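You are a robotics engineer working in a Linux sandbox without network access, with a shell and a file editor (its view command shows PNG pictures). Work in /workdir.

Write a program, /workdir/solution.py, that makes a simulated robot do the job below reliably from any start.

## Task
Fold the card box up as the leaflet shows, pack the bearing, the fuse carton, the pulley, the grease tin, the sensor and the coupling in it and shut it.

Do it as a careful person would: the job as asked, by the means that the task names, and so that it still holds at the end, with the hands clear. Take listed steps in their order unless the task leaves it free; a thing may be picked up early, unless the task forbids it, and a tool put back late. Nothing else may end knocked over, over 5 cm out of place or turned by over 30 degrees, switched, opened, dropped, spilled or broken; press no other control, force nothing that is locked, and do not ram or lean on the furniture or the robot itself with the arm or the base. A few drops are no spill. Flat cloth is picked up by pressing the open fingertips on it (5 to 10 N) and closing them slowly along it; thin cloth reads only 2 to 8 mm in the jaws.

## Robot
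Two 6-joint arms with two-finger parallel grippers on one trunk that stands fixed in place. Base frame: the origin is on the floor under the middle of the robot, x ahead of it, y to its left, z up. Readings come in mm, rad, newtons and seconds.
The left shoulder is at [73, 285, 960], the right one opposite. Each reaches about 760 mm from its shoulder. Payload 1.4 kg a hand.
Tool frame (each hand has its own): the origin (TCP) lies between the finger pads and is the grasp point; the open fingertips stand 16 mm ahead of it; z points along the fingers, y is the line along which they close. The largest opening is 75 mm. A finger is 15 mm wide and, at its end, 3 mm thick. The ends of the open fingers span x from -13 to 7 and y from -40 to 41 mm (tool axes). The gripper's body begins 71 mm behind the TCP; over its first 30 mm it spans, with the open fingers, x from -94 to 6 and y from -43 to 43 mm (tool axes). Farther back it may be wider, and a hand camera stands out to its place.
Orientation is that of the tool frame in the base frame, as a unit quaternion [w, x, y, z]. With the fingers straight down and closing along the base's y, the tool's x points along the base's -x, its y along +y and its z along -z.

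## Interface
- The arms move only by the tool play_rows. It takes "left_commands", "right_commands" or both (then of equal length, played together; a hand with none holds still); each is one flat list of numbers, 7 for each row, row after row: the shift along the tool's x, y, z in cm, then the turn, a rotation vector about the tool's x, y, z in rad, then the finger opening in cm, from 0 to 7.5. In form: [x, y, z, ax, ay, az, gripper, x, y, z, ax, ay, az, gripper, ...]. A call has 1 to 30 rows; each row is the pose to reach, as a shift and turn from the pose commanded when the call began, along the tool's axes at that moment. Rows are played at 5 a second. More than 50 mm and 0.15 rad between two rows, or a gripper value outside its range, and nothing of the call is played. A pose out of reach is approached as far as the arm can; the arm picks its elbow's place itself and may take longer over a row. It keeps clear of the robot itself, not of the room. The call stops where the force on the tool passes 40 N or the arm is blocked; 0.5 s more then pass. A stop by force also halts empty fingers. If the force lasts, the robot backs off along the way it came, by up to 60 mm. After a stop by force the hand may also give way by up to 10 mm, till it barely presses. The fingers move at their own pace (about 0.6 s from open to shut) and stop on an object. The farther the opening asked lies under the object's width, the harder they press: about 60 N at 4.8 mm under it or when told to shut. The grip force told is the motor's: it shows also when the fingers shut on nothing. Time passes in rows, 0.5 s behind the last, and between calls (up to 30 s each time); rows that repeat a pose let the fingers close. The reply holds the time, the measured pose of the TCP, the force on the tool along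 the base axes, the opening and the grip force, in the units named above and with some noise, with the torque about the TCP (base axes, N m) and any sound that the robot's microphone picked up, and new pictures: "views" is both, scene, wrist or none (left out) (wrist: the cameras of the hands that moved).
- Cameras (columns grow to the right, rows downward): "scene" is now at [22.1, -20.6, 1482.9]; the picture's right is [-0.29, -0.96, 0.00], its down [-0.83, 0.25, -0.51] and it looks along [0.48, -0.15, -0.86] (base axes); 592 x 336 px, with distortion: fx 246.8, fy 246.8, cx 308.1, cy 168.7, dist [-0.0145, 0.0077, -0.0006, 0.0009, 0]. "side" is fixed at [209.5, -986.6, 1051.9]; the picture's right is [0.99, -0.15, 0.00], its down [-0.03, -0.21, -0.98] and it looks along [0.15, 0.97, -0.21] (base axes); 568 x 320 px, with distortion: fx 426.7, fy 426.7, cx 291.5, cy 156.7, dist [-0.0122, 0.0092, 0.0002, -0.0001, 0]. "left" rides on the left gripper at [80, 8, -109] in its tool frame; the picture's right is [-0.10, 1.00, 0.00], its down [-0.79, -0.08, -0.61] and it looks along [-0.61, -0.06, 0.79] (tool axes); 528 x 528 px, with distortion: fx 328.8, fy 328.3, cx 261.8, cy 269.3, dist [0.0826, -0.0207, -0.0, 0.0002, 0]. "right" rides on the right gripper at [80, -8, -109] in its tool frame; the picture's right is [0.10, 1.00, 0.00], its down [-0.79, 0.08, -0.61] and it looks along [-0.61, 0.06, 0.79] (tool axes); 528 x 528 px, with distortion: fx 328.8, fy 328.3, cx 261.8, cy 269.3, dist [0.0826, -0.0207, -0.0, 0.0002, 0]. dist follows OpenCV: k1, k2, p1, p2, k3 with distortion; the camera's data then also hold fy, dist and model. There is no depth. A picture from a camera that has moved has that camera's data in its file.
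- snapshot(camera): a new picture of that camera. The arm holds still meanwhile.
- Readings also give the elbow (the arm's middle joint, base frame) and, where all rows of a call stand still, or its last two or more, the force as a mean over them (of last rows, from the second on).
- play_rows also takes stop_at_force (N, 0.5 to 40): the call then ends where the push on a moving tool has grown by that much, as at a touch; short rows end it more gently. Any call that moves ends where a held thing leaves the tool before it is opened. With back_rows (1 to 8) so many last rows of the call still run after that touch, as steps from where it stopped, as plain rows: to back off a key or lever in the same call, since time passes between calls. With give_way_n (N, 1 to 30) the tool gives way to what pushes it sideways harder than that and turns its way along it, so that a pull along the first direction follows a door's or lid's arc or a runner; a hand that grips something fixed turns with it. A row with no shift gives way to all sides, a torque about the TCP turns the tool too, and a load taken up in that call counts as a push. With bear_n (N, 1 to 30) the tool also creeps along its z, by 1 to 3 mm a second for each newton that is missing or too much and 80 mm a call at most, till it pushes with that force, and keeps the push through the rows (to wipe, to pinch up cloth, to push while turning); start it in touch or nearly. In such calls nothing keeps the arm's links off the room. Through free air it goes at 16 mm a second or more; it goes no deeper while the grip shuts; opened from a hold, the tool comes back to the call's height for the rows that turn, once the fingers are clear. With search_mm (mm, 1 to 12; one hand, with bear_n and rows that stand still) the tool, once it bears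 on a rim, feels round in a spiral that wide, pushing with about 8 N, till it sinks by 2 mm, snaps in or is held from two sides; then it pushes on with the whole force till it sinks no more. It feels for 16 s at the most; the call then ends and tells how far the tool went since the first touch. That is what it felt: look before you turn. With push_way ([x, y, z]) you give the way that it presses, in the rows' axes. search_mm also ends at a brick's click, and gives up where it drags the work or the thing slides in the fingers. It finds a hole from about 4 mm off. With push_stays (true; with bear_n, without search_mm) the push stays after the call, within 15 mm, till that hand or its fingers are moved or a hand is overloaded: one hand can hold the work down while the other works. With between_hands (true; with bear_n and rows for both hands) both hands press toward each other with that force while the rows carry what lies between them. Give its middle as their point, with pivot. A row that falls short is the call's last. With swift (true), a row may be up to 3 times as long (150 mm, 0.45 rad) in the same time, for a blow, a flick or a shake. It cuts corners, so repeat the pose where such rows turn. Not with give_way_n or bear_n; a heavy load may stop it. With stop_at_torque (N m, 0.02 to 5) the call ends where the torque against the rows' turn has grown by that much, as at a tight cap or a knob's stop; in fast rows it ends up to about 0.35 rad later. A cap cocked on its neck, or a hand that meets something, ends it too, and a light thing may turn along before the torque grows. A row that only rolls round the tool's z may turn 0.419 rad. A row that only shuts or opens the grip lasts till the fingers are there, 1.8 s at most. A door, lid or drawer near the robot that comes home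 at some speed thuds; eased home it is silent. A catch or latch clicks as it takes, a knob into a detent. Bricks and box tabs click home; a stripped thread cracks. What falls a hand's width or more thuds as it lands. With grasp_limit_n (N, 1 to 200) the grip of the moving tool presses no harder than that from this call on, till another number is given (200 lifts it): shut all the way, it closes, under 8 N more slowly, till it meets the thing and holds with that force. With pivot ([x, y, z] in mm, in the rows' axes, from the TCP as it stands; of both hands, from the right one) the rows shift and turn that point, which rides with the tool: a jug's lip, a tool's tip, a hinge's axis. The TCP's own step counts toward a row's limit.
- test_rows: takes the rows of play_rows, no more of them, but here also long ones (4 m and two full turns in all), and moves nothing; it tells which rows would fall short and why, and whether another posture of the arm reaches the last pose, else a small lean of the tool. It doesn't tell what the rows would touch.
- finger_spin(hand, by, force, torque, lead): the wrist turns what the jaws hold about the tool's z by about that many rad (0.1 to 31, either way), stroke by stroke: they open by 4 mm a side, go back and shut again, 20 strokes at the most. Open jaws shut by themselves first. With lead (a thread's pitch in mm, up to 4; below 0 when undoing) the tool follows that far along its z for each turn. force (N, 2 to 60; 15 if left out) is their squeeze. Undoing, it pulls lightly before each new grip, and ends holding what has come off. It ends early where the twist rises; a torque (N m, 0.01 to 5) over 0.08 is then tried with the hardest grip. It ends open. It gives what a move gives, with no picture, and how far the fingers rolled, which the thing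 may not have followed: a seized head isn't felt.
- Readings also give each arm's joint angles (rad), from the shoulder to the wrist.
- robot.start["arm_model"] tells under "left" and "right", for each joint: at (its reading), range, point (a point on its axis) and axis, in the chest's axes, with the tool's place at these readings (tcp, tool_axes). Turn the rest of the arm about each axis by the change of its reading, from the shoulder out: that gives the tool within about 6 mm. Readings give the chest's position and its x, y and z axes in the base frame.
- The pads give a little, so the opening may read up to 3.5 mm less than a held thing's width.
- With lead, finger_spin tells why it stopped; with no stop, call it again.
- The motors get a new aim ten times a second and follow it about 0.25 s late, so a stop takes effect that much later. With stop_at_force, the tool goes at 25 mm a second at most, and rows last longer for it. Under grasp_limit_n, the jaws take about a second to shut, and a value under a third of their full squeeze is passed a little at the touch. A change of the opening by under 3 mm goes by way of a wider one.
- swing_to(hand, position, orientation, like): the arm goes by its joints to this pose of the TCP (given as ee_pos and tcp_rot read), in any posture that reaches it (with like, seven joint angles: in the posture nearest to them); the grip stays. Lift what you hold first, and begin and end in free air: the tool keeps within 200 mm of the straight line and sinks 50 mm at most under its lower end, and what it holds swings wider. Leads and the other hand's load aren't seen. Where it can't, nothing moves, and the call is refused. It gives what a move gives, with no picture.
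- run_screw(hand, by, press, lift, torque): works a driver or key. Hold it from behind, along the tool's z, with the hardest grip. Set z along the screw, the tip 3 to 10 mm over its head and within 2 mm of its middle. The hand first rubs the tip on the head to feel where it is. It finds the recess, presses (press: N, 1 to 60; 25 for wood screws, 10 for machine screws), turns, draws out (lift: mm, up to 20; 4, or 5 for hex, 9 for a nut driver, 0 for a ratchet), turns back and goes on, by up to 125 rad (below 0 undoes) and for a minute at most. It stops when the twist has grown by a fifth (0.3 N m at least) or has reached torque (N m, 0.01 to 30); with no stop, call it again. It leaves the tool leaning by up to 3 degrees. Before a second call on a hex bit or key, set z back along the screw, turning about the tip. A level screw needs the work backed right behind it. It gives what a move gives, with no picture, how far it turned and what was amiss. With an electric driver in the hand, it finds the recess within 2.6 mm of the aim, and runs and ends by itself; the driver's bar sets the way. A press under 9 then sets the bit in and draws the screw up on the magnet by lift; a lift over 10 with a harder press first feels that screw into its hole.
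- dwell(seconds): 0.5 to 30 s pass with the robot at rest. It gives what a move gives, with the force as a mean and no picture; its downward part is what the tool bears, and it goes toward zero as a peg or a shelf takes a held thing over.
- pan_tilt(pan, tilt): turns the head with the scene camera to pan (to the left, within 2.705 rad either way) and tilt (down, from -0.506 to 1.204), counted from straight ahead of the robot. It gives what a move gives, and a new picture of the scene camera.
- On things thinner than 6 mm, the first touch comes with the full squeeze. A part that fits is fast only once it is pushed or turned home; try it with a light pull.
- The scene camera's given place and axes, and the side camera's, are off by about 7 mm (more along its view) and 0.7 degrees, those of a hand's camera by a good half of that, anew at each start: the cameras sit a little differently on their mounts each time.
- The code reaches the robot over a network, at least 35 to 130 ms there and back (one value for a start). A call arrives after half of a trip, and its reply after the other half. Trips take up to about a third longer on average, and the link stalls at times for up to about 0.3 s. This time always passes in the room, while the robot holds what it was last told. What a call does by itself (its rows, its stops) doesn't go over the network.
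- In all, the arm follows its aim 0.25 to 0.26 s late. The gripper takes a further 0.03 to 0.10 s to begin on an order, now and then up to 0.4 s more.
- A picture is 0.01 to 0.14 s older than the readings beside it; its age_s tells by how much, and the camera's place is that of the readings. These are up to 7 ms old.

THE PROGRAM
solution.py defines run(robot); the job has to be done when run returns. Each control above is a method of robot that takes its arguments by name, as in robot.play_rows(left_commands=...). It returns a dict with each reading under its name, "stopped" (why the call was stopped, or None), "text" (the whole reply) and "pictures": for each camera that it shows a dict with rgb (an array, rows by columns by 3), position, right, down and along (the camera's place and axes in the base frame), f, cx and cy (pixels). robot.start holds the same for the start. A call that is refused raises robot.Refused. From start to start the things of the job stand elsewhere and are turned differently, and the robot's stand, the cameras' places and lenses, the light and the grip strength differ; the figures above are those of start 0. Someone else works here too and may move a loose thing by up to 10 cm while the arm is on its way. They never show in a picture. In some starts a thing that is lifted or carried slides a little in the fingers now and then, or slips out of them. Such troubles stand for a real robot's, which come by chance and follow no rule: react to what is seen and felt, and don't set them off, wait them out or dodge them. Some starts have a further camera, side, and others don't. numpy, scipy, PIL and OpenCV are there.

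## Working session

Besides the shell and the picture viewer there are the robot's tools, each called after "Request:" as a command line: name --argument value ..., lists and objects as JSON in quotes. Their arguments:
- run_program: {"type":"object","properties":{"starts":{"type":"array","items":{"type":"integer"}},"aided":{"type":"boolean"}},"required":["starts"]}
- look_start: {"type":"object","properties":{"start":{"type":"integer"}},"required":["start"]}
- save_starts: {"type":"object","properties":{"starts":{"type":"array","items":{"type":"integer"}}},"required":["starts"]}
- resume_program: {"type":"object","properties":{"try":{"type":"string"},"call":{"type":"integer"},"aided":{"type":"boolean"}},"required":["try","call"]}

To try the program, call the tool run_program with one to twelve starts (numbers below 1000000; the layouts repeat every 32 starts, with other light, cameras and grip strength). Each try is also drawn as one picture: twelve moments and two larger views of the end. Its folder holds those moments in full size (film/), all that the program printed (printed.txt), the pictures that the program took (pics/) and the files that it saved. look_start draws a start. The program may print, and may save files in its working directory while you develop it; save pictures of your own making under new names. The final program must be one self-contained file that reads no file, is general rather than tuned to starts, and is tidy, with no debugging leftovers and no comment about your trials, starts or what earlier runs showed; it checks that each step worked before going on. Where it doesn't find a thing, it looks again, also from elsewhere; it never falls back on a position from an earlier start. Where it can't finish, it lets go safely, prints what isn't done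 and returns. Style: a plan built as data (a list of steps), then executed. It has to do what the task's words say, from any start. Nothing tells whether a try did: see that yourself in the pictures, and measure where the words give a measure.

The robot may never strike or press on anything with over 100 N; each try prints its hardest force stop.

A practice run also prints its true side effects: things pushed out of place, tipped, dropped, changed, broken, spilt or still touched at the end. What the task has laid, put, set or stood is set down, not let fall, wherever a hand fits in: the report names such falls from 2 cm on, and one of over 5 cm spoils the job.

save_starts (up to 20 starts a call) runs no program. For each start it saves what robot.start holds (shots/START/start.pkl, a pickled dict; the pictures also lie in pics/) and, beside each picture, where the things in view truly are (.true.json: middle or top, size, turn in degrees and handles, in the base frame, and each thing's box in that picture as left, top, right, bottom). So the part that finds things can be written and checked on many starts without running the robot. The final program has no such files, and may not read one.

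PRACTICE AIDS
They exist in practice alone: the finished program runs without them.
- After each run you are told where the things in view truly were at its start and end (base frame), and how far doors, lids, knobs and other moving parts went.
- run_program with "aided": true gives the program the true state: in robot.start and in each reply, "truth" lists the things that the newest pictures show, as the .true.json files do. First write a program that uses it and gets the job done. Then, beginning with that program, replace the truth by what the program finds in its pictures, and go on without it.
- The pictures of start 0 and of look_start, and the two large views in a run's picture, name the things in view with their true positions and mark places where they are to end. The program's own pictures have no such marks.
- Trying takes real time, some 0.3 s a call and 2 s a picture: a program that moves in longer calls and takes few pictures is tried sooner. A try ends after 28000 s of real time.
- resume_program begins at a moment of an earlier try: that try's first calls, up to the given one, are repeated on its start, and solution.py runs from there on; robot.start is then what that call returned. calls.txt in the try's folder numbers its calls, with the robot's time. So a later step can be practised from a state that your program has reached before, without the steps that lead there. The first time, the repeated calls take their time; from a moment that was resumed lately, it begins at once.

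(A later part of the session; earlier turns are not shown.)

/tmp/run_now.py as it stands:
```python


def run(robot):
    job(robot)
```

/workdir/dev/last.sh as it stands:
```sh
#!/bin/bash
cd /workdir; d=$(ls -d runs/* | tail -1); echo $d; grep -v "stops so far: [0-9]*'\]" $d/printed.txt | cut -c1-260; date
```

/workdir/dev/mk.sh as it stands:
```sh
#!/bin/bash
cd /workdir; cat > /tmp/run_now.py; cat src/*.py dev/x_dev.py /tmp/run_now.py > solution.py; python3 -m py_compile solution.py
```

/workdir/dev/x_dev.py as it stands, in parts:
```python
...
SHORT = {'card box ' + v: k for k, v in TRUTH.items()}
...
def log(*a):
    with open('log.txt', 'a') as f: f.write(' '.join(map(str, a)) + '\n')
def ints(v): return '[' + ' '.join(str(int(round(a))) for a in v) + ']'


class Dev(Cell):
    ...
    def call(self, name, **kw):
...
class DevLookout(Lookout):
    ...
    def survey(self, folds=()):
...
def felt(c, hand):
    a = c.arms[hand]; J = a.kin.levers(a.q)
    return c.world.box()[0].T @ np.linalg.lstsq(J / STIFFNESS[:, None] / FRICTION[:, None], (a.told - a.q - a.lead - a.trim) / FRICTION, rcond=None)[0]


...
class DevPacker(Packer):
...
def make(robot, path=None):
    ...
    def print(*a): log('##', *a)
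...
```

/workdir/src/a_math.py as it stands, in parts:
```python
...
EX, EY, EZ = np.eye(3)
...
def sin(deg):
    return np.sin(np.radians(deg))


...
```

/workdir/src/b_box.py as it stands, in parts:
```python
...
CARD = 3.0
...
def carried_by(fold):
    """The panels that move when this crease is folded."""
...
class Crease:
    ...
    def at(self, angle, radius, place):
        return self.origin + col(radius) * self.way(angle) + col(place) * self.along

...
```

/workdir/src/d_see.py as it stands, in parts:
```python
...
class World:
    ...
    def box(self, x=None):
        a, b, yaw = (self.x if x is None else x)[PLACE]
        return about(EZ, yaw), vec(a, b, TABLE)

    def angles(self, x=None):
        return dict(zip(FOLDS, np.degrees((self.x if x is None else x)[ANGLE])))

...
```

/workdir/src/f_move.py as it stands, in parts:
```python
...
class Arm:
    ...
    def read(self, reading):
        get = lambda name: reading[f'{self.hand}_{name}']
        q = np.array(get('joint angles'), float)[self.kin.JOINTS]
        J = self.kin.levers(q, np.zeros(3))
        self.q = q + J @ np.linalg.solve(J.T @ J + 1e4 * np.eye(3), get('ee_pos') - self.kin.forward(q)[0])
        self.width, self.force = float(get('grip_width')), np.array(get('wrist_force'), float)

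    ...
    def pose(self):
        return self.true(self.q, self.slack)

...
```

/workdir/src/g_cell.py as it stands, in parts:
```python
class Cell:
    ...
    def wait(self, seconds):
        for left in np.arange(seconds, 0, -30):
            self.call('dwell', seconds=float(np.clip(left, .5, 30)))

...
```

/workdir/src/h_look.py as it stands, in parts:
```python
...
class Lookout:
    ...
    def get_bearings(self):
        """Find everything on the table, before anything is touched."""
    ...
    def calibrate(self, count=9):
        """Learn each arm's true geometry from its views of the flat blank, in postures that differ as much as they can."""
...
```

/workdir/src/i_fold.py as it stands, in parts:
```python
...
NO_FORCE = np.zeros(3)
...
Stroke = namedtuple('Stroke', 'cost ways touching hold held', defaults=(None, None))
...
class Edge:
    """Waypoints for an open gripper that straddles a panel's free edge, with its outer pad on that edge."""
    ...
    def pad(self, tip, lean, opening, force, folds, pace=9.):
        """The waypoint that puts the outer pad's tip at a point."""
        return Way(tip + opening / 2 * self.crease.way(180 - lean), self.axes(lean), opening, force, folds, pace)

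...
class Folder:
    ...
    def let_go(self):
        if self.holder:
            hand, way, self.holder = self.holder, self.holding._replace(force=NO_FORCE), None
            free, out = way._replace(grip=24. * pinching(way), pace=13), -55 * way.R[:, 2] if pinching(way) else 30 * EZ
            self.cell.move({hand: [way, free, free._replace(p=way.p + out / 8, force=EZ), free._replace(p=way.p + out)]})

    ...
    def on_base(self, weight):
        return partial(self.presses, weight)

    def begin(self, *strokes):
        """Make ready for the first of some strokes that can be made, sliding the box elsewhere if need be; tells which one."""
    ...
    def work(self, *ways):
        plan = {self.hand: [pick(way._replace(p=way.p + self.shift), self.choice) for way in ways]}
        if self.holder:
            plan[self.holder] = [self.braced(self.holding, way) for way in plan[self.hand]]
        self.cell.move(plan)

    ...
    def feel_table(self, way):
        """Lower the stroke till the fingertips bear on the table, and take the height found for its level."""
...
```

```bash
cd /workdir; grep -n "def pry" -A42 old/src_ctx1/g_fold.py | cut -c1-200; for r in 016 017 025 026 027 029 030 032 036; do echo $r; grep "pry" runs/${r}_start30/printed.txt | head -5 | cut -c1-190; done; grep -n -i "blocked" runs/0[0-5]*/printed.txt | cut -c1-200 | head
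```

```text
240:    def pry(self, fold, radius, places, squeeze, end, touching):
241-        """Lift a panel that lies flat: a finger's pad presses on its free edge and takes it up by friction.
242-
243-        A small lift comes first, which leaves a gap under the edge for a surer hold."""
244-        edge = Edge(fold, self.world.angles(), radius, places, 16)
245-        out, small = edge.crease.out, np.degrees(13 / radius)
246-        above = edge.way(0, 10, 30, NO_FORCE, 15)
247-        down = [edge.way(0, 8, 7, NO_FORCE, 12), edge.way(0, 8, 0, NO_FORCE, 2.3), edge.way(0, 8, 0, -2 * EZ), edge.way(0, 8, 0, -5 * EZ)]
248-        engage = [edge.way(0, 0, 0, -weight * EZ - push * out, 4) for weight, push in ((5, 2), (5, squeeze), (5, squeeze), (2, squeeze))]
249-        leave = [edge.way(end * .75, 0, -2, -3 * out, 15), edge.way(rest(end), 2, 0, NO_FORCE, 15), edge.way(rest(end), 9, 6, NO_FORCE, 15),
250-                 edge.way(rest(end), 9, 30, NO_FORCE, 15)]
251-        self.begin(edge.cost, [above, *down, *engage, *edge.lift(0, end, squeeze, 0), *leave], touching, 20, f'lift the {fold}')
252-        primed = False
253-        for attempt in range(8):
254-            self.work(*down)
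255-            self.feel_table(down[-1])
256-            lift = edge.lift(0, end if primed else small, squeeze, 0)
257-            self.work(*engage, *lift)
258-            self.note('pry', lift[-1])
259-            if self.error(lift[-1]) @ out < -22:
260-                self.work(*(edge.way(end, beyond, 12, NO_FORCE, 20) for beyond in (-25, 25)), above)
261-                primed = False
262-            elif primed:
263-                return self.work(*leave)
264-            else:
265-                self.cell.call('dwell', seconds=3 + attempt)
266-                self.work(edge.way(small * .6, 0, 0, -3 * out), edge.way(0, 0, 2, NO_FORCE), down[0])
267-                primed = True
268-        raise Trouble(f'the edge of the {fold} keeps slipping')
269-
270-    def feel_table(self, way):
271-        """Lower the stroke till the fingertips bear on the table, and take the height found for its level."""
272-        for _ in range(4):
273-            self.note('table', way)
274-            error = self.error(way)[2]
275-            if error > -2.2:
276-                break
277-            self.shift[2] += error - 1
278-            self.work(way, way)
279-        self.shift[2] += error + 1
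280-
281-    def reached(self, fold, force):
282-        """The angle to which the working fingers, as they stand and bend, have pushed a panel."""
016
    ok = f.pry(name, 49, (0, -30, 30), 44, 11, [name, 'base']); c.oracle(); print(ok, c.told())
  File "solution.py", line 865, in pry
017
    ok = f.pry(name, 49, (0, -30, 30), 44, 11, [name, 'base']); c.oracle(); print(ok, c.told())
  File "solution.py", line 869, in pry
025
 30 pry left at [-126.4   -0.1    2.1] err [ 1.2 -0.1  0.1] felt [-0.1 -0.1 -3.3] w 42.0 {} box [422, 59, 741] -92 0
 31 pry left at [-113.6   -0.8    3.1] err [ 6.  -0.8  1.1] felt [13.5 -0.1 -4.4] w 43.2 {} box [422, 59, 741] -92 0
 32 pry left at [-112.3   -0.8   12.7] err [ 5.5 -0.8 -2.3] felt [14.1 -0.1  0.7] w 43.4 {side_l: 11} box [422, 59, 741] -92 0
 33 pry left at [-109.7   -1.6   18.2] err [ -2.7  -1.6 -16.6] felt [13.9 -0.5  0.9] w 43.4 {side_l: 18} box [421, 58, 741] -92 0
 36 pry left at [-126.6    0.1    2.2] err [1.  0.1 0.2] felt [-0.1 -0.  -4.1] w 42.0 {side_l: 3} box [421, 58, 741] -92 0
026
 30 pry left at [-126.9    0.3    2.1] err [0.7 0.3 0.1] felt [ 0.  -0.  -4.2] w 42.0 {} box [422, 59, 741] -92 0
 31 pry left at [-113.6   -0.5    3. ] err [ 6.  -0.5  1. ] felt [12.9 -0.1 -4.4] w 43.2 {} box [422, 59, 741] -92 0
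 32 pry left at [-113.2   -0.1   13.3] err [ 5.  -0.1 -0.5] felt [13.  -0.2  0.9] w 43.2 {side_l: 12} box [422, 59, 741] -92 0
 33 pry left at [-64.5  -3.9  38.6] err [44.7 -3.9  6.4] felt [0.6 0.6 2.5] w 42.0 {side_l: 3} box [422, 59, 741] -92 0
 36 pry left at [-127.5    0.6    2.1] err [0.1 0.6 0.1] felt [ 0.1 -0.1 -3.8] w 42.0 {side_l: 3} box [422, 59, 741] -92 0
027
 61 pry right at [128.7  -1.9  -0.5] err [ 1.  -1.9 -2.7] felt [ 0.2 -0.1 -2.7] w 41.8 {side_l: 82, ear_fl: -11, ear_bl: -11} box [422, 59, 741] -92 0
 62 pry right at [58.5  4.3 32.9] err [-57.5   4.3  12.4] felt [-0.9  0.4  4.8] w 41.8 {side_l: 82, ear_fl: -11, ear_bl: -11} box [422, 59, 741] -92 0
 64 pry right at [126.8  -3.1  -0.2] err [-0.8 -3.1 -2.4] felt [ 0.4  0.1 -3.1] w 41.8 {side_l: 82, ear_fl: -11, ear_bl: -11} box [422, 59, 741] -92 0
 65 pry right at [56.5  6.6 50.2] err [-49.3   6.6  14. ] felt [ 0.6 -0.1  3.4] w 41.8 {side_l: 82, side_r: 3, ear_fl: -11, ear_bl: -11} box [422, 59, 741] -92 0
 68 pry right at [128.5  -1.9  -0.4] err [ 0.9 -1.9 -2.6] felt [ 0.2 -0.  -2.8] w 41.8 {side_r: 3, side_l: 81, ear_fl: -11, ear_bl: -11} box [422, 59, 741] -92 0
029
 62 pry right at [128.2  -2.6  -0.3] err [ 0.6 -2.6 -2.5] felt [ 0.3 -0.  -2.7] w 41.8 {side_l: 82, ear_fl: -11, ear_bl: -11} box [422, 59, 741] -92 0
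 63 pry right at [115.7  -0.1  16.5] err [-0.3 -0.1 -4.1] felt [-10.5  -0.2   2.7] w 43.0 {side_r: 15, side_l: 82, ear_fl: -11, ear_bl: -11} box [422, 59, 741] -92 0
 65 pry right at [126.9  -1.6  -0.2] err [-0.7 -1.6 -2.4] felt [ 0.3 -0.  -3.2] w 41.8 {side_l: 82, ear_fl: -11, ear_bl: -11} box [422, 59, 741] -92 0
 66 pry right at [49.6  6.5 55.9] err [-56.3   6.5  19.6] felt [1.1 0.1 2.2] w 41.8 {side_l: 82, ear_fl: -11, ear_bl: -11} box [422, 59, 741] -92 0
 70 pry right at [127.2  -1.2  -0.1] err [-0.4 -1.2 -2.2] felt [ 0.1  0.  -3.9] w 41.8 {side_l: 81, ear_fl: -11, ear_bl: -11} box [422, 59, 741] -92 0
030
 120 pry right at [  14.7 -166.4    8.1] err [-0.3 -1.6  3.4] felt [-2.2  1.1 -7.9] w 42.5 {side_l: 73, ear_bl: 80, ear_fr: 77, ear_fl: 78} box [422, 59, 741] -92 0
 121 pry right at [  19.6 -155.7   23.6] err [ 4.6 -1.1 -2.2] felt [-0.8  7.1  1.4] w 43.2 {inner: 3, top: 4, side_l: 73, ear_bl: 80, front: 5, ear_fr: 77, ear_fl: 78} box [422, 59, 741] -92
 123 pry right at [  14.6 -166.9    7.6] err [-0.4 -2.1  2.9] felt [-1.9  1.1 -7.5] w 42.5 {side_l: 73, ear_bl: 80, ear_fr: 77, ear_fl: 78} box [422, 59, 741] -92 0
 124 pry right at [ 13.5 -58.1  96.8] err [-1.5  1.   4. ] felt [ 0.   2.7 -1.1] w 42.7 {inner: 5, side_l: 73, top: 7, ear_bl: 80, front: 85, ear_fr: 88, ear_fl: 88} box [422, 59, 741] -92 0
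032
 121 pry left at [ -15.8 -153.1   19.8] err [-0.8  0.  -0.1] felt [-0.1  8.5  3.5] w 49.2 {inner: 3, top: 3, side_r: 75, ear_br: 78, front: 4, ear_fl: 78, ear_fr: 77} box [423, 59, 741] -92 
 125 pry left at [ -14.5 -120.9   74.6] err [0.5 9.4 7.4] felt [0.6 5.8 0.1] w 48.7 {inner: 13, side_r: 75, ear_br: 78, top: 15, front: 32, ear_fl: 78, ear_fr: 77} box [423, 58, 741] -93 0
036
 162 pry left at [ -14.6 -152.5   20.2] err [0.4 0.6 0.8] felt [-0.2  8.4  3.5] w 49.2 {ear_br: 83, ear_fl: 85, ear_fr: 86, front: 4, inner: 3, side_r: 80, top: 3} box [428, 92, 741] -89 0
 166 pry left at [ -13.6 -118.3   74.8] err [ 1.4 12.   8.3] felt [ 0.6  5.4 -0. ] w 48.7 {ear_br: 83, ear_fl: 85, ear_fr: 86, front: 32, inner: 13, side_r: 80, top: 18} box [428, 91, 741] -
runs/013_start30/printed.txt:2:   !! 37 ['stops so far: 1', 'stopped in row 11 (right hand): the arm was blocked; the commanded pose is now the measured one']
runs/018_start30/printed.txt:11:   !! 38 ['stopped in row 1 (right hand): the arm was blocked (hand on something outside); the commanded pose is now the measured one']
runs/018_start30/printed.txt:12:TROUBLE 31 stopped in row 1 (right hand): the arm was blocked (hand on something outside); the commanded pose is now the measured one
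runs/018_start30/printed.txt:20:   !! 49 ['stopped in row 1 (right hand): the arm was blocked (hand on something outside); the commanded pose is now the measured one']
runs/018_start30/printed.txt:21:TROUBLE 24 stopped in row 1 (right hand): the arm was blocked (hand on something outside); the commanded pose is now the measured one
runs/018_start30/printed.txt:30:   !! 61 ['stopped in row 1 (right hand): the arm was blocked (hand on something outside); the commanded pose is now the measured one']
runs/018_start30/printed.txt:31:TROUBLE 26 stopped in row 1 (right hand): the arm was blocked (hand on something outside); the commanded pose is now the measured one
runs/026_start30/printed.txt:24:   !! 55 ['stopped in row 8 (right hand): the arm was blocked (hand on something outside); the commanded pose is now the measured one']
runs/026_start30/printed.txt:43:<run_path>.Trouble: stopped in row 8 (right hand): the arm was blocked (hand on something outside); the commanded pose is now the measured one
runs/044_start30/printed.txt:2:   !! 212 ['stopped in row 10 (right hand): the arm was blocked (hand on something outside); the commanded pose is now the measured one']
```

```bash
cd /workdir; dev/mk.sh <<'E'


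def run(robot):
    c, l, f, p, plan = make(robot, '/workdir/runs/061_start1/state_45.pkl')
    fold, radius = 'side_r', 49.2
    edge = Edge(fold, c.world.angles(), radius, (0,), 16); out = edge.crease.out
    def way(angle, beyond, height, force, lean, pace=8.):
        tip = edge.crease.at(angle, radius, edge.place) + beyond * out
        tip[:, 2] = np.maximum(tip[:, 2] + height - CARD / 2, 0) + 5 * abs(sin(edge.tilt))
        return edge.pad(tip, lean, 48., force, {fold: angle}, pace)
    def say(what, w):
        now = {SHORT[t['name']]: t['now'] for t in c.truth if t['name'] in SHORT}
        print(c.calls, what, np.round(c.at(f.hand)[0], 1), 'felt', ints(felt(c, f.hand)), 'ang', now.get(fold), 'box', c.box[:2], c.box[3])
    f.begin(Stroke(edge.cost, [way(0, 10, 30, NO_FORCE, 8), way(0, 8, 0, -5 * EZ, 8), way(10, 0, 0, -13 * out, 8)], [*carried_by(fold), 'base'], f.on_base(20)))
    for lean in (8, 0, -6, 20):
        print('lean', lean)
        down = [way(0, 8, 7, NO_FORCE, lean, 12), way(0, 8, 0, NO_FORCE, lean, 2.3), way(0, 8, 0, -2 * EZ, lean), way(0, 8, 0, -5 * EZ, lean)]
        f.work(*down); f.feel_table(down[-1]); say('table', 0)
        f.work(*[way(0, 0, 0, -weight * EZ - push * out, lean, 4) for weight, push in ((5, 2), (5, 11), (5, 11), (2, 11))]); say('engaged', 0)
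        f.work(*[way(a, 0, 0, np.interp(a, (0, 9), (.3, 2)) * EZ - 11 * out, lean) for a in (0, 1.5, 4, 7, 11, 14)]); say('lifted', 0)
        if c.at(f.hand)[0][0] > 95:
            for t in (3, 6): c.wait(t); say('dwelt', 0)
            for H in (9, 7, 5.5, 4, 3, 2):
                f.work(way(14, 0, 0, 2 * EZ - H * out, lean)); say(f'H {H}', 0)
                if c.at(f.hand)[0][2] > 19: break
        f.work(*(way(44, beyond, 12, NO_FORCE, lean, 20) for beyond in (-25, 25)), way(0, 10, 30, NO_FORCE, lean))
    f.let_go()
E
```

```text
(no output)
```

Request:
resume_program --try "061_start1" --call 45 --aided true

```text
start 1: the program crashed; ended at 115 s after 21 calls; force stops 0; side effects: spares is still touched; picture: runs/062_start1/film.png
truly, at the start (base frame, mm): card box middle [307.0, 73.0, 741.0], turned -76.0 degrees; bearing middle [477.0, -325.0, 752.0], turned 88.0 degrees; card box inside top [309.0, 73.0, 743.0], turned -76.0 degrees; fuse carton middle [488.0, -236.0, 753.0], turned 79.0 degrees; pulley middle [398.0, -316.0, 754.0], turned 83.0 degrees; grease tin middle [408.0, -226.0, 753.0], turned 95.0 degrees; sensor middle [318.0, -302.0, 753.0], turned 86.0 degrees; coupling middle [329.0, -217.0, 755.0], turned 83.0 degrees; card box right front ear middle [236.0, -65.0, 741.0], turned to -0.0 degrees (shut 90.0, open 0.0); card box right side middle [336.0, -40.0, 741.0], turned to 0.0 degrees (shut 90.0, open 0.0); card box front wall middle [209.0, 48.0, 741.0], turned to -0.0 degrees (shut 90.0, open 0.0); card box wall top middle [182.0, 41.0, 741.0], turned to -0.0 degrees (shut 90.0, open 0.0); card box inner wall middle [155.0, 34.0, 741.0], turned to -0.0 degrees (shut 90.0, open 0.0); card box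 right back ear middle [433.0, -15.0, 741.0], turned to 0.0 degrees (shut 90.0, open 0.0); spares tray middle [403.0, -271.0, 746.0], turned 83.0 degrees; card box back wall middle [405.0, 98.0, 741.0], turned to -0.0 degrees (shut 90.0, open 0.0)
truly, at the end (base frame, mm): card box middle [307.0, 73.0, 741.0], turned -76.0 degrees; bearing middle [477.0, -325.0, 752.0], turned 88.0 degrees; card box inside top [309.0, 74.0, 743.0], turned -76.0 degrees; fuse carton middle [488.0, -236.0, 753.0], turned 79.0 degrees; pulley middle [398.0, -316.0, 754.0], turned 83.0 degrees; grease tin middle [408.0, -226.0, 753.0], turned 95.0 degrees; sensor middle [318.0, -302.0, 753.0], turned 86.0 degrees; coupling middle [329.0, -217.0, 755.0], turned 83.0 degrees; card box right side middle [336.0, -39.0, 741.0], turned to 0.0 degrees (shut 90.0, open 0.0); card box left side middle [278.0, 186.0, 742.0], turned to 0.1 degrees (shut 90.0, open 0.0); card box front wall middle [209.0, 48.0, 741.0], turned to 0.0 degrees (shut 90.0, open 0.0); card box back wall middle [405.0, 99.0, 741.0], turned to 0.0 degrees (shut 90.0, open 0.0); card box right back ear middle [434.0, -14.0, 742.0], turned to 0.1 degrees (shut 90.0, open 0.0); card box wall top middle [182.0, 41.0, 742.0], turned to -0.0 degrees (shut 90.0, open 0.0); card box left front ear middle [179.0, 160.0, 742.0], turned to 0.0 degrees (shut 90.0, open 0.0); card box left back ear middle [376.0, 211.0, 742.0], turned to 0.1 degrees (shut 90.0, open 0.0)
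truly, parts that move: card box right front ear turns from 90 (shut) to 0 (open) degrees: -0 at the start, -0 to 0.1 on the way, 0.1 at the end; card box right side turns from 90 (shut) to 0 (open) degrees: 0 at the start, 0 to 13.4 on the way, 0 at the end; card box front wall turns from 90 (shut) to 0 (open) degrees: -0 at the start, -0 to -0 on the way, 0 at the end; card box wall top turns from 90 (shut) to 0 (open) degrees: -0 at the start, -0 to -0 on the way, -0 at the end; card box inner wall turns from 90 (shut) to 0 (open) degrees: -0 at the start, -0 to -0 on the way, -0 at the end; card box right back ear turns from 90 (shut) to 0 (open) degrees: 0 at the start, 0 to 0.1 on the way, 0.1 at the end; card box back wall turns from 90 (shut) to 0 (open) degrees: -0 at the start, -0 to 0.1 on the way, 0 at the end; card box left side turns from 90 (shut) to 0 (open) degrees: 0 at the start, 0 to 0.1 on the way, 0.1 at the end
lean 8
53 table [123.5   3.3   3.1] felt [0 0 -5] ang 0.0 box [307.0, 73.0] -76.0
54 engaged [112.3   3.9   4.3] felt [-10 0 -2] ang 0.0 box [307.0, 73.0] -76.0
55 lifted [111.5   4.3  15.5] felt [-10 0 3] ang 12.5 box [307.0, 73.0] -76.0
56 dwelt [111.2   4.5  15.7] felt [-10 0 3] ang 12.9 box [307.0, 73.0] -76.0
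57 dwelt [110.9   5.   16.4] felt [-10 0 3] ang 13.4 box [307.0, 73.0] -76.0
58 H 9 [68.6 10.7 33.2] felt [-1 0 2] ang 0.0 box [307.0, 73.0] -76.0
lean 0
60 table [123.5   2.7   2.1] felt [0 0 -6] ang 0.0 box [307.0, 73.0] -76.0
61 engaged [56.7 12.   9.7] felt [-1 0 1] ang 0.0 box [307.0, 73.0] -76.0
62 lifted [48.3 20.1 31.5] felt [0 -1 1] ang 0.0 box [307.0, 73.0] -76.0
lean -6
64 table [123.2   2.3   4.4] felt [0 0 -7] ang 0.0 box [307.0, 73.0] -76.0
65 engaged [50.6 10.2  7.2] felt [-1 0 1] ang 0.0 box [307.0, 73.0] -76.0
Traceback (most recent call last):
  File "solution.py", line 2410, in run
    f.work(*[way(a, 0, 0, np.interp(a, (0, 9), (.3, 2)) * EZ - 11 * out, lean) for a in (0, 1.5, 4, 7, 11, 14)]); say('lifted', 0)
    ~~~~~~^^^^^^^^^^^^^^^^^^^^^^^^^^^^^^^^^^^^^^^^^^^^^^^^^^^^^^^^^^^^^^^^^^^^^^^^^^^^^^^^^^^^^^^^^^^^^^^^^^^^^^
  File "solution.py", line 1688, in work
    self.cell.move(plan)
    ~~~~~~~~~~~~~~^^^^^^
  File "solution.py", line 1009, in move
    self.play(tracks, **options)
    ~~~~~~~~~^^^^^^^^^^^^^^^^^^^
  File "solution.py", line 985, in play
    raise Trouble(reply['stopped'] or 'a pose was out of reach')
<run_path>.Trouble: a pose was out of reach
```

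```bash
cd /workdir; dev/last.sh
```

```text
runs/062_start1
lean 8
53 table [123.5   3.3   3.1] felt [0 0 -5] ang 0.0 box [307.0, 73.0] -76.0
54 engaged [112.3   3.9   4.3] felt [-10 0 -2] ang 0.0 box [307.0, 73.0] -76.0
55 lifted [111.5   4.3  15.5] felt [-10 0 3] ang 12.5 box [307.0, 73.0] -76.0
56 dwelt [111.2   4.5  15.7] felt [-10 0 3] ang 12.9 box [307.0, 73.0] -76.0
57 dwelt [110.9   5.   16.4] felt [-10 0 3] ang 13.4 box [307.0, 73.0] -76.0
58 H 9 [68.6 10.7 33.2] felt [-1 0 2] ang 0.0 box [307.0, 73.0] -76.0
lean 0
60 table [123.5   2.7   2.1] felt [0 0 -6] ang 0.0 box [307.0, 73.0] -76.0
61 engaged [56.7 12.   9.7] felt [-1 0 1] ang 0.0 box [307.0, 73.0] -76.0
62 lifted [48.3 20.1 31.5] felt [0 -1 1] ang 0.0 box [307.0, 73.0] -76.0
lean -6
64 table [123.2   2.3   4.4] felt [0 0 -7] ang 0.0 box [307.0, 73.0] -76.0
65 engaged [50.6 10.2  7.2] felt [-1 0 1] ang 0.0 box [307.0, 73.0] -76.0
Traceback (most recent call last):
  File "solution.py", line 2410, in run
    f.work(*[way(a, 0, 0, np.interp(a, (0, 9), (.3, 2)) * EZ - 11 * out, lean) for a in (0, 1.5, 4, 7, 11, 14)]); say('lifted', 0)
    ~~~~~~^^^^^^^^^^^^^^^^^^^^^^^^^^^^^^^^^^^^^^^^^^^^^^^^^^^^^^^^^^^^^^^^^^^^^^^^^^^^^^^^^^^^^^^^^^^^^^^^^^^^^^
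  File "solution.py", line 1688, in work
    self.cell.move(plan)
    ~~~~~~~~~~~~~~^^^^^^
  File "solution.py", line 1009, in move
    self.play(tracks, **options)
    ~~~~~~~~~^^^^^^^^^^^^^^^^^^^
  File "solution.py", line 985, in play
    raise Trouble(reply['stopped'] or 'a pose was out of reach')
<run_path>.Trouble: a pose was out of reach
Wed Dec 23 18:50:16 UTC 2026
```

```bash
cd /workdir; dev/mk.sh <<'E'


def run(robot):
    c, l, f, p, plan = make(robot, '/workdir/runs/061_start1/state_45.pkl')
    fold, radius = 'side_r', 49.2
    edge = Edge(fold, c.world.angles(), radius, (0,), 16); out = edge.crease.out
    def way(angle, beyond, height, force, lean, pace=8.):
        tip = edge.crease.at(angle, radius, edge.place) + beyond * out
        tip[:, 2] = np.maximum(tip[:, 2] + height - CARD / 2, 0) + 5 * abs(sin(edge.tilt))
        return edge.pad(tip, lean, 48., force, {fold: angle}, pace)
    def say(what, lean):
        now = {SHORT[t['name']]: t['now'] for t in c.truth if t['name'] in SHORT}
        P, R = c.at(f.hand); y = R[:, 1] * np.sign(R[0, 1])
        print(c.calls, what, np.round(P + y * 24, 1), 'lean', round(np.degrees(np.arctan2(-R[0, 2], -R[2, 2])), 1), 'felt', ints(felt(c, f.hand)), 'ang', now.get(fold), 'box', c.box[:2], c.box[3])
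    f.begin(Stroke(edge.cost, [way(0, 10, 30, NO_FORCE, 8), way(0, 8, 0, -5 * EZ, 8), way(10, 0, 0, -13 * out, 8)], [*carried_by(fold), 'base'], f.on_base(20)))
    for lean in (8, 14, 22, 32, 45):
        print('lean', lean)
        try:
            down = [way(0, 8, 7, NO_FORCE, lean, 12), way(0, 8, 0, NO_FORCE, lean, 2.3), way(0, 8, 0, -2 * EZ, lean), way(0, 8, 0, -5 * EZ, lean)]
            f.work(*down); f.feel_table(down[-1]); say('table', 0)
            f.work(*[way(0, 0, 0, -weight * EZ - push * out, lean, 4) for weight, push in ((5, 2), (5, 13), (5, 13), (2, 13))]); say('engaged', 0)
            if c.at(f.hand)[0][0] > 95:
                f.work(*[way(a, 0, 0, np.interp(a, (0, 9), (.3, 2)) * EZ - 13 * out, lean) for a in (0, 1.5, 4, 7, 10, 12)]); say('lifted', 0)
            if c.at(f.hand)[0][0] > 95:
                for H in (11, 9.5, 8, 6.5, 5, 3.5, 2):
                    f.work(way(12, 0, 0, 2 * EZ - H * out, lean)); say(f'H {H}', 0)
                    if [t['now'] for t in c.truth if t['name'] == 'card box right side'][0] < 3: break
        except Trouble as e: print(e)
        f.work(*(way(44, beyond, 12, NO_FORCE, lean, 20) for beyond in (-25, 25)), way(0, 10, 30, NO_FORCE, lean))
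    f.let_go()
E
```

```text
(no output)
```

Request:
resume_program --try "061_start1" --call 45 --aided true

```text
start 1: the program ran to its end; ended at 135 s after 39 calls; force stops 0; side effects: none; picture: runs/063_start1/film.png
truly, at the start (base frame, mm): card box middle [307.0, 73.0, 741.0], turned -76.0 degrees; bearing middle [477.0, -325.0, 752.0], turned 88.0 degrees; card box inside top [309.0, 73.0, 743.0], turned -76.0 degrees; fuse carton middle [488.0, -236.0, 753.0], turned 79.0 degrees; pulley middle [398.0, -316.0, 754.0], turned 83.0 degrees; grease tin middle [408.0, -226.0, 753.0], turned 95.0 degrees; sensor middle [318.0, -302.0, 753.0], turned 86.0 degrees; coupling middle [329.0, -217.0, 755.0], turned 83.0 degrees; card box right front ear middle [236.0, -65.0, 741.0], turned to -0.0 degrees (shut 90.0, open 0.0); card box right side middle [336.0, -40.0, 741.0], turned to 0.0 degrees (shut 90.0, open 0.0); card box front wall middle [209.0, 48.0, 741.0], turned to -0.0 degrees (shut 90.0, open 0.0); card box wall top middle [182.0, 41.0, 741.0], turned to -0.0 degrees (shut 90.0, open 0.0); card box inner wall middle [155.0, 34.0, 741.0], turned to -0.0 degrees (shut 90.0, open 0.0); card box right back ear middle [433.0, -15.0, 741.0], turned to 0.0 degrees (shut 90.0, open 0.0); spares tray middle [403.0, -271.0, 746.0], turned 83.0 degrees; card box back wall middle [405.0, 98.0, 741.0], turned to -0.0 degrees (shut 90.0, open 0.0)
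truly, at the end (base frame, mm): card box middle [308.0, 74.0, 741.0], turned -75.0 degrees; bearing middle [477.0, -325.0, 752.0], turned 88.0 degrees; card box inside top [310.0, 75.0, 743.0], turned -75.0 degrees; fuse carton middle [488.0, -236.0, 753.0], turned 79.0 degrees; pulley middle [398.0, -316.0, 754.0], turned 83.0 degrees; grease tin middle [408.0, -226.0, 753.0], turned 95.0 degrees; sensor middle [318.0, -302.0, 753.0], turned 86.0 degrees; coupling middle [329.0, -217.0, 755.0], turned 83.0 degrees; card box right side middle [337.0, -38.0, 742.0], turned to 0.0 degrees (shut 90.0, open 0.0); card box left side middle [279.0, 187.0, 742.0], turned to 0.0 degrees (shut 90.0, open 0.0); card box front wall middle [210.0, 49.0, 742.0], turned to 0.0 degrees (shut 90.0, open 0.0); card box back wall middle [406.0, 100.0, 742.0], turned to 0.0 degrees (shut 90.0, open 0.0); card box right back ear middle [435.0, -13.0, 742.0], turned to 0.2 degrees (shut 90.0, open 0.0); card box right front ear middle [238.0, -64.0, 742.0], turned to 0.1 degrees (shut 90.0, open 0.0); card box wall top middle [183.0, 42.0, 742.0], turned to -0.0 degrees (shut 90.0, open 0.0); card box left back ear middle [376.0, 212.0, 742.0], turned to 0.0 degrees (shut 90.0, open 0.0)
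truly, parts that move: card box right front ear turns from 90 (shut) to 0 (open) degrees: -0 at the start, -0 to 0.1 on the way, 0.1 at the end; card box right side turns from 90 (shut) to 0 (open) degrees: 0 at the start, 0 to 11.1 on the way, 0 at the end; card box front wall turns from 90 (shut) to 0 (open) degrees: -0 at the start, -0 to -0 on the way, 0 at the end; card box wall top turns from 90 (shut) to 0 (open) degrees: -0 at the start, -0 to -0 on the way, -0 at the end; card box inner wall turns from 90 (shut) to 0 (open) degrees: -0 at the start, -0 to -0 on the way, -0 at the end; card box right back ear turns from 90 (shut) to 0 (open) degrees: 0 at the start, 0 to 0.2 on the way, 0.2 at the end; card box back wall turns from 90 (shut) to 0 (open) degrees: -0 at the start, -0 to -0 on the way, 0 at the end; card box left side turns from 90 (shut) to 0 (open) degrees: 0 at the start, 0 to 0 on the way, 0 at the end
lean 8
55 table [147.1   0.8  -0.4] lean 7.7 felt [0 0 -5] ang 0.0 box [307.0, 73.0] -76.0
56 engaged [135.6   1.9   1.1] lean 8.3 felt [-12 0 -1] ang 0.4 box [307.0, 73.0] -76.0
57 lifted [134.9   2.3   9.6] lean 8.3 felt [-12 0 3] ang 9.3 box [307.0, 73.0] -76.0
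58 H 11 [135.    3.1  11.2] lean 8.4 felt [-10 0 2] ang 11.1 box [307.0, 74.0] -76.0
59 H 9.5 [98.8  2.  16.1] lean 14.6 felt [-2 1 4] ang 0.0 box [307.0, 74.0] -76.0
lean 14
61 table [149.2   2.5  -0.1] lean 13.8 felt [0 0 -5] ang 0.0 box [307.0, 74.0] -76.0
62 engaged [135.2   4.    1.6] lean 14.5 felt [-12 0 -1] ang 0.3 box [307.0, 74.0] -76.0
63 lifted [134.1   4.6  11.3] lean 14.6 felt [-12 0 3] ang 11.0 box [307.0, 74.0] -75.0
64 H 11 [89.4  2.3 23.6] lean 23.3 felt [-2 1 2] ang 0.0 box [307.0, 74.0] -75.0
lean 22
66 table [150.    2.5   0.3] lean 21.8 felt [-1 0 -5] ang 0.0 box [307.0, 74.0] -75.0
67 engaged [135.2   3.4   1.9] lean 22.2 felt [-11 0 0] ang 0.0 box [307.0, 74.0] -75.0
68 lifted [80.6  2.7 36.5] lean 33.4 felt [-1 1 2] ang 0.4 box [308.0, 74.0] -75.0
lean 32
70 table [150.4   3.    0.6] lean 31.7 felt [0 0 -5] ang 0.4 box [308.0, 74.0] -75.0
71 engaged [135.8   4.6   2.9] lean 31.7 felt [-11 0 1] ang 0.2 box [307.0, 74.0] -75.0
72 lifted [85.9  1.4 39.4] lean 42.1 felt [0 1 2] ang 0.4 box [308.0, 74.0] -75.0
lean 45
74 table [150.1   3.1   0.8] lean 44.6 felt [0 0 -4] ang 0.4 box [308.0, 74.0] -75.0
75 engaged [136.6   1.6   2.9] lean 44.6 felt [-10 0 0] ang 0.0 box [308.0, 74.0] -76.0
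76 lifted [135.6   0.1  12. ] lean 44.9 felt [-11 0 4] ang 8.6 box [308.0, 74.0] -75.0
77 H 11 [136.    0.1  11.9] lean 44.8 felt [-9 0 3] ang 8.8 box [308.0, 74.0] -75.0
78 H 9.5 [136.3   0.2  11.7] lean 44.8 felt [-8 0 3] ang 9.1 box [308.0, 74.0] -75.0
79 H 8 [136.6   0.4  11.9] lean 44.7 felt [-6 0 3] ang 9.2 box [308.0, 74.0] -75.0
80 H 6.5 [137.3   0.1  11.7] lean 44.7 felt [-5 0 3] ang 9.3 box [308.0, 74.0] -75.0
81 H 5 [137.7   0.1  11.9] lean 44.5 felt [-4 0 3] ang 9.3 box [308.0, 74.0] -75.0
82 H 3.5 [131.5   1.8  18. ] lean 46.4 felt [-2 1 1] ang 0.0 box [308.0, 74.0] -75.0
```

```bash
cd /workdir; python3 - <<'E'
s=open('/tmp/run_now.py').read()
s=s.replace("for lean in (8, 14, 22, 32, 45):","for lean in (45, 38, 52, 60, 45, 5):").replace("for H in (11, 9.5, 8, 6.5, 5, 3.5, 2):","for H in (10, 8, 6, 4.5, 3):").replace("(0, 1.5, 4, 7, 10, 12)","(0, 1.5, 4, 7, 10, 14)").replace("way(12, 0, 0, 2 * EZ","way(14, 0, 0, 2 * EZ")
s=s.replace("    f.let_go()","    f.let_go()").replace("say('table', 0)","say('table', 0); lean == 45 and c.call('snapshot', camera='right')")
open('/tmp/r.py','w').write(s)
E
dev/mk.sh < /tmp/r.py
```

```text
(no output)
```

Request:
resume_program --try "061_start1" --call 45 --aided true

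```text
start 1: the program ran to its end; ended at 147 s after 49 calls; force stops 1, the hardest at 40 N; side effects: none; picture: runs/064_start1/film.png
truly, at the start (base frame, mm): card box middle [307.0, 73.0, 741.0], turned -76.0 degrees; bearing middle [477.0, -325.0, 752.0], turned 88.0 degrees; card box inside top [309.0, 73.0, 743.0], turned -76.0 degrees; fuse carton middle [488.0, -236.0, 753.0], turned 79.0 degrees; pulley middle [398.0, -316.0, 754.0], turned 83.0 degrees; grease tin middle [408.0, -226.0, 753.0], turned 95.0 degrees; sensor middle [318.0, -302.0, 753.0], turned 86.0 degrees; coupling middle [329.0, -217.0, 755.0], turned 83.0 degrees; card box right front ear middle [236.0, -65.0, 741.0], turned to -0.0 degrees (shut 90.0, open 0.0); card box right side middle [336.0, -40.0, 741.0], turned to 0.0 degrees (shut 90.0, open 0.0); card box front wall middle [209.0, 48.0, 741.0], turned to -0.0 degrees (shut 90.0, open 0.0); card box wall top middle [182.0, 41.0, 741.0], turned to -0.0 degrees (shut 90.0, open 0.0); card box inner wall middle [155.0, 34.0, 741.0], turned to -0.0 degrees (shut 90.0, open 0.0); card box right back ear middle [433.0, -15.0, 741.0], turned to 0.0 degrees (shut 90.0, open 0.0); spares tray middle [403.0, -271.0, 746.0], turned 83.0 degrees; card box back wall middle [405.0, 98.0, 741.0], turned to -0.0 degrees (shut 90.0, open 0.0)
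truly, at the end (base frame, mm): card box middle [307.0, 75.0, 741.0], turned -76.0 degrees; bearing middle [477.0, -325.0, 752.0], turned 88.0 degrees; card box inside top [308.0, 76.0, 743.0], turned -76.0 degrees; fuse carton middle [488.0, -236.0, 753.0], turned 79.0 degrees; pulley middle [398.0, -316.0, 754.0], turned 83.0 degrees; grease tin middle [408.0, -226.0, 753.0], turned 95.0 degrees; sensor middle [318.0, -302.0, 753.0], turned 86.0 degrees; coupling middle [329.0, -217.0, 755.0], turned 83.0 degrees; card box right side middle [335.0, -37.0, 742.0], turned to 0.0 degrees (shut 90.0, open 0.0); card box left side middle [278.0, 188.0, 742.0], turned to 0.1 degrees (shut 90.0, open 0.0); card box right back ear middle [433.0, -13.0, 742.0], turned to 0.6 degrees (shut 90.0, open 0.0); card box front wall middle [208.0, 50.0, 742.0], turned to 0.0 degrees (shut 90.0, open 0.0); card box right front ear middle [236.0, -62.0, 742.0], turned to 0.4 degrees (shut 90.0, open 0.0); card box back wall middle [405.0, 100.0, 742.0], turned to 0.0 degrees (shut 90.0, open 0.0); card box wall top middle [181.0, 44.0, 742.0], turned to -0.0 degrees (shut 90.0, open 0.0); card box left front ear middle [179.0, 163.0, 742.0], turned to 0.0 degrees (shut 90.0, open 0.0)
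truly, parts that move: card box right front ear turns from 90 (shut) to 0 (open) degrees: -0 at the start, -0 to 0.4 on the way, 0.4 at the end; card box right side turns from 90 (shut) to 0 (open) degrees: 0 at the start, 0 to 12.5 on the way, 0 at the end; card box front wall turns from 90 (shut) to 0 (open) degrees: -0 at the start, -0 to -0 on the way, 0 at the end; card box wall top turns from 90 (shut) to 0 (open) degrees: -0 at the start, -0 to -0 on the way, -0 at the end; card box inner wall turns from 90 (shut) to 0 (open) degrees: -0 at the start, -0 to -0 on the way, -0 at the end; card box right back ear turns from 90 (shut) to 0 (open) degrees: 0 at the start, 0 to 0.6 on the way, 0.6 at the end; card box back wall turns from 90 (shut) to 0 (open) degrees: -0 at the start, -0 to 0.1 on the way, 0 at the end; card box left side turns from 90 (shut) to 0 (open) degrees: 0 at the start, 0 to 0.1 on the way, 0.1 at the end
6.0
58 H 8 [136.4   3.8  14.6] lean 45.1 felt [-7 0 2] ang 12.5 box [307.0, 74.0] -76.0
59 H 6 [124.1  -1.4  21.2] lean 47.9 felt [-1 0 2] ang 0.0 box [307.0, 74.0] -76.0
lean 38
61 table [149.8   2.8   0.5] lean 37.5 felt [0 0 -5] ang 0.0 box [307.0, 74.0] -76.0
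62 engaged [136.5   4.7   2.6] lean 38.4 felt [-11 0 -1] ang 0.0 box [307.0, 74.0] -76.0
63 lifted [93.8 -1.5 38.1] lean 47.4 felt [0 1 2] ang 0.0 box [307.0, 74.0] -76.0
lean 52
65 table [150.6   2.3   0.7] lean 51.9 felt [-1 0 -5] ang 0.0 box [307.0, 74.0] -76.0
66 engaged [136.5   2.8   3.9] lean 51.7 felt [-10 0 0] ang -0.0 box [307.0, 74.0] -76.0
67 lifted [135.4   2.7  12.8] lean 52.0 felt [-10 -1 4] ang 10.0 box [307.0, 74.0] -76.0
68 H 10 [136.3   2.6  12.2] lean 51.9 felt [-7 -1 3] ang 10.0 box [307.0, 74.0] -76.0
69 H 8 [136.8   2.7  12.2] lean 51.8 felt [-6 -1 3] ang 10.2 box [307.0, 74.0] -76.0
70 H 6 [123.5  -3.4  20.8] lean 54.6 felt [0 0 3] ang 0.0 box [307.0, 74.0] -76.0
lean 60
72 table [150.5   4.    0.8] lean 59.8 felt [-1 0 -5] ang 0.0 box [307.0, 74.0] -76.0
stopped in row 6 (right hand): the force on the tool passed its limit at 40 N (the readings are from after the stop); the commanded pose is now the measured one
lean 45
75 table [150.   -1.7   0.6] lean 44.6 felt [0 0 -5] ang 1.3 box [307.0, 75.0] -76.0
77 engaged [135.2  -0.8   2.7] lean 45.0 felt [-10 0 0] ang 0.1 box [307.0, 75.0] -76.0
78 lifted [134.   -0.8  13.4] lean 45.3 felt [-10 0 4] ang 11.0 box [307.0, 75.0] -76.0
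79 H 10 [134.7  -0.8  13.1] lean 45.2 felt [-8 0 3] ang 11.2 box [307.0, 75.0] -76.0
80 H 8 [135.6  -0.9  12.7] lean 45.1 felt [-6 0 3] ang 11.2 box [307.0, 75.0] -76.0
81 H 6 [136.   -0.9  12.6] lean 45.0 felt [-4 0 3] ang 11.3 box [307.0, 75.0] -76.0
82 H 4.5 [131.4  -2.4  16.9] lean 46.5 felt [-2 0 2] ang 0.0 box [307.0, 75.0] -76.0
lean 5
85 table [149.4  -1.2  -0.8] lean 4.4 felt [0 0 -4] ang 0.0 box [307.0, 75.0] -76.0
86 engaged [133.7  -0.3   0.5] lean 5.6 felt [-12 0 -1] ang 0.0 box [307.0, 75.0] -76.0
87 lifted [133.2  -0.1   7.4] lean 5.6 felt [-11 0 5] ang 7.2 box [307.0, 75.0] -76.0
88 H 10 [134.3  -0.5   8.6] lean 5.4 felt [-9 0 4] ang 8.7 box [307.0, 75.0] -76.0
89 H 8 [134.8  -0.3   9.4] lean 5.4 felt [-7 0 4] ang 9.4 box [307.0, 75.0] -76.0
90 H 6 [135.7  -0.6   9.5] lean 5.2 felt [-5 0 4] ang 9.5 box [307.0, 75.0] -76.0
91 H 4.5 [136.3  -0.6   9.4] lean 5.2 felt [-4 0 4] ang 9.5 box [307.0, 75.0] -76.0
92 H 3 [129.5   2.   13.1] lean 6.7 felt [-1 0 2] ang 0.0 box [307.0, 75.0] -76.0
```

```bash
cd /workdir; dev/mk.sh <<'E'


def run(robot):
    c, l, f, p, plan = make(robot)
    l.get_bearings(); l.calibrate(6); l.survey()
    radius = 49.2
    V = {'A45': (lambda a: 45 - a * .5, 9, 24.), 'B7r': (lambda a: 7 - a, 8, 48.), 'C6': (lambda a: 6, 7, 60.), 'D45s': (lambda a: 45, 6.5, 24.), 'E7r11': (lambda a: 7 - a, 12, 48.), 'F20s': (lambda a: 20, 7, 30.)}
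    for fold in ('side_r', 'side_l'):
        edge = Edge(fold, c.world.angles(), radius, (0,), 16); out = edge.crease.out
        def way(angle, beyond, height, force, v, pace=8.):
            tip = edge.crease.at(angle, radius, edge.place) + beyond * out
            tip[:, 2] = np.maximum(tip[:, 2] + height - CARD / 2, 0) + 5 * abs(sin(edge.tilt))
            return edge.pad(tip, V[v][0](angle), V[v][2], force, {fold: angle}, pace)
        def ang(): return [t['now'] for t in c.truth if SHORT.get(t['name']) == fold][:1]
        def say(what):
            P, R = c.at(f.hand); y = R[:, 1] * np.sign(R[:, 1] @ out)
            return f"{what} {np.round(P + y * c.arms[f.hand].grip / 2, 1)} F{ints(felt(c, f.hand))} {ang()}"
        def presses(hand):
            cost, w, t = f.presses(20, hand); return cost + abs(w.p[:, 1]) / 30, w, t
        try:
            f.begin(Stroke(edge.cost, [way(0, 10, 30, NO_FORCE, 'B7r')] + [w for v in V for w in (way(0, 8, 0, -5 * EZ, v), way(16, 0, 0, -V[v][1] * out, v))], [*carried_by(fold), 'base'], presses))
        except Trouble as e:
            log(fold, e); continue
        order = list(V) * 2; final = list(V)[int(abs(c.world.pose[0]) + (fold == 'side_l')) % 2]
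        for k, v in enumerate(order + [final] * 2 + ['E7r11', 'A45']):
            end = 16 if k < len(order) else 44; H = V[v][1]; s = f'{c.calls} {fold} {v} {end}: '
            try:
                down = [way(0, 8, 7, NO_FORCE, v, 12), way(0, 8, 0, NO_FORCE, v, 2.3), way(0, 8, 0, -2 * EZ, v), way(0, 8, 0, -5 * EZ, v)]
                f.work(way(0, 10, 30, NO_FORCE, v, 20), *down); f.feel_table(down[-1]); s += say('T')
                f.work(*[way(0, 0, 0, -weight * EZ - push * out, v, 4) for weight, push in ((5, 2), (5, H + 2), (5, H + 2), (3, H))]); s += say(' E')
                if abs(c.at(f.hand)[0][0]) > 100:
                    f.work(*[way(a, 0, 0, np.interp(a, (0, 9), (.3, 2)) * EZ - H * out, v) for a in (0, 1.5, 4, 7, 10, 13, *range(16, end + 1, 4))]); s += say(' L')
                a = ang(); log('R', s)
                if a and a[0] > 3: f.work(way(a[0] * .6, 0, 0, -3 * out, v), way(0, 3, 2, NO_FORCE, v), way(0, 12, 5, NO_FORCE, v))
                else: f.work(*(way(0, beyond, 42, NO_FORCE, v, 20) for beyond in (-35, 15)))
                if a and a[0] > 24: break
            except Trouble as e: log('R', s, e); f.work(way(0, 10, 30, NO_FORCE, v, 20))
        f.work(way(0, 15, 60, NO_FORCE, v, 20)); f.let_go(); l.survey([fold])
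E
```

```text
(no output)
```

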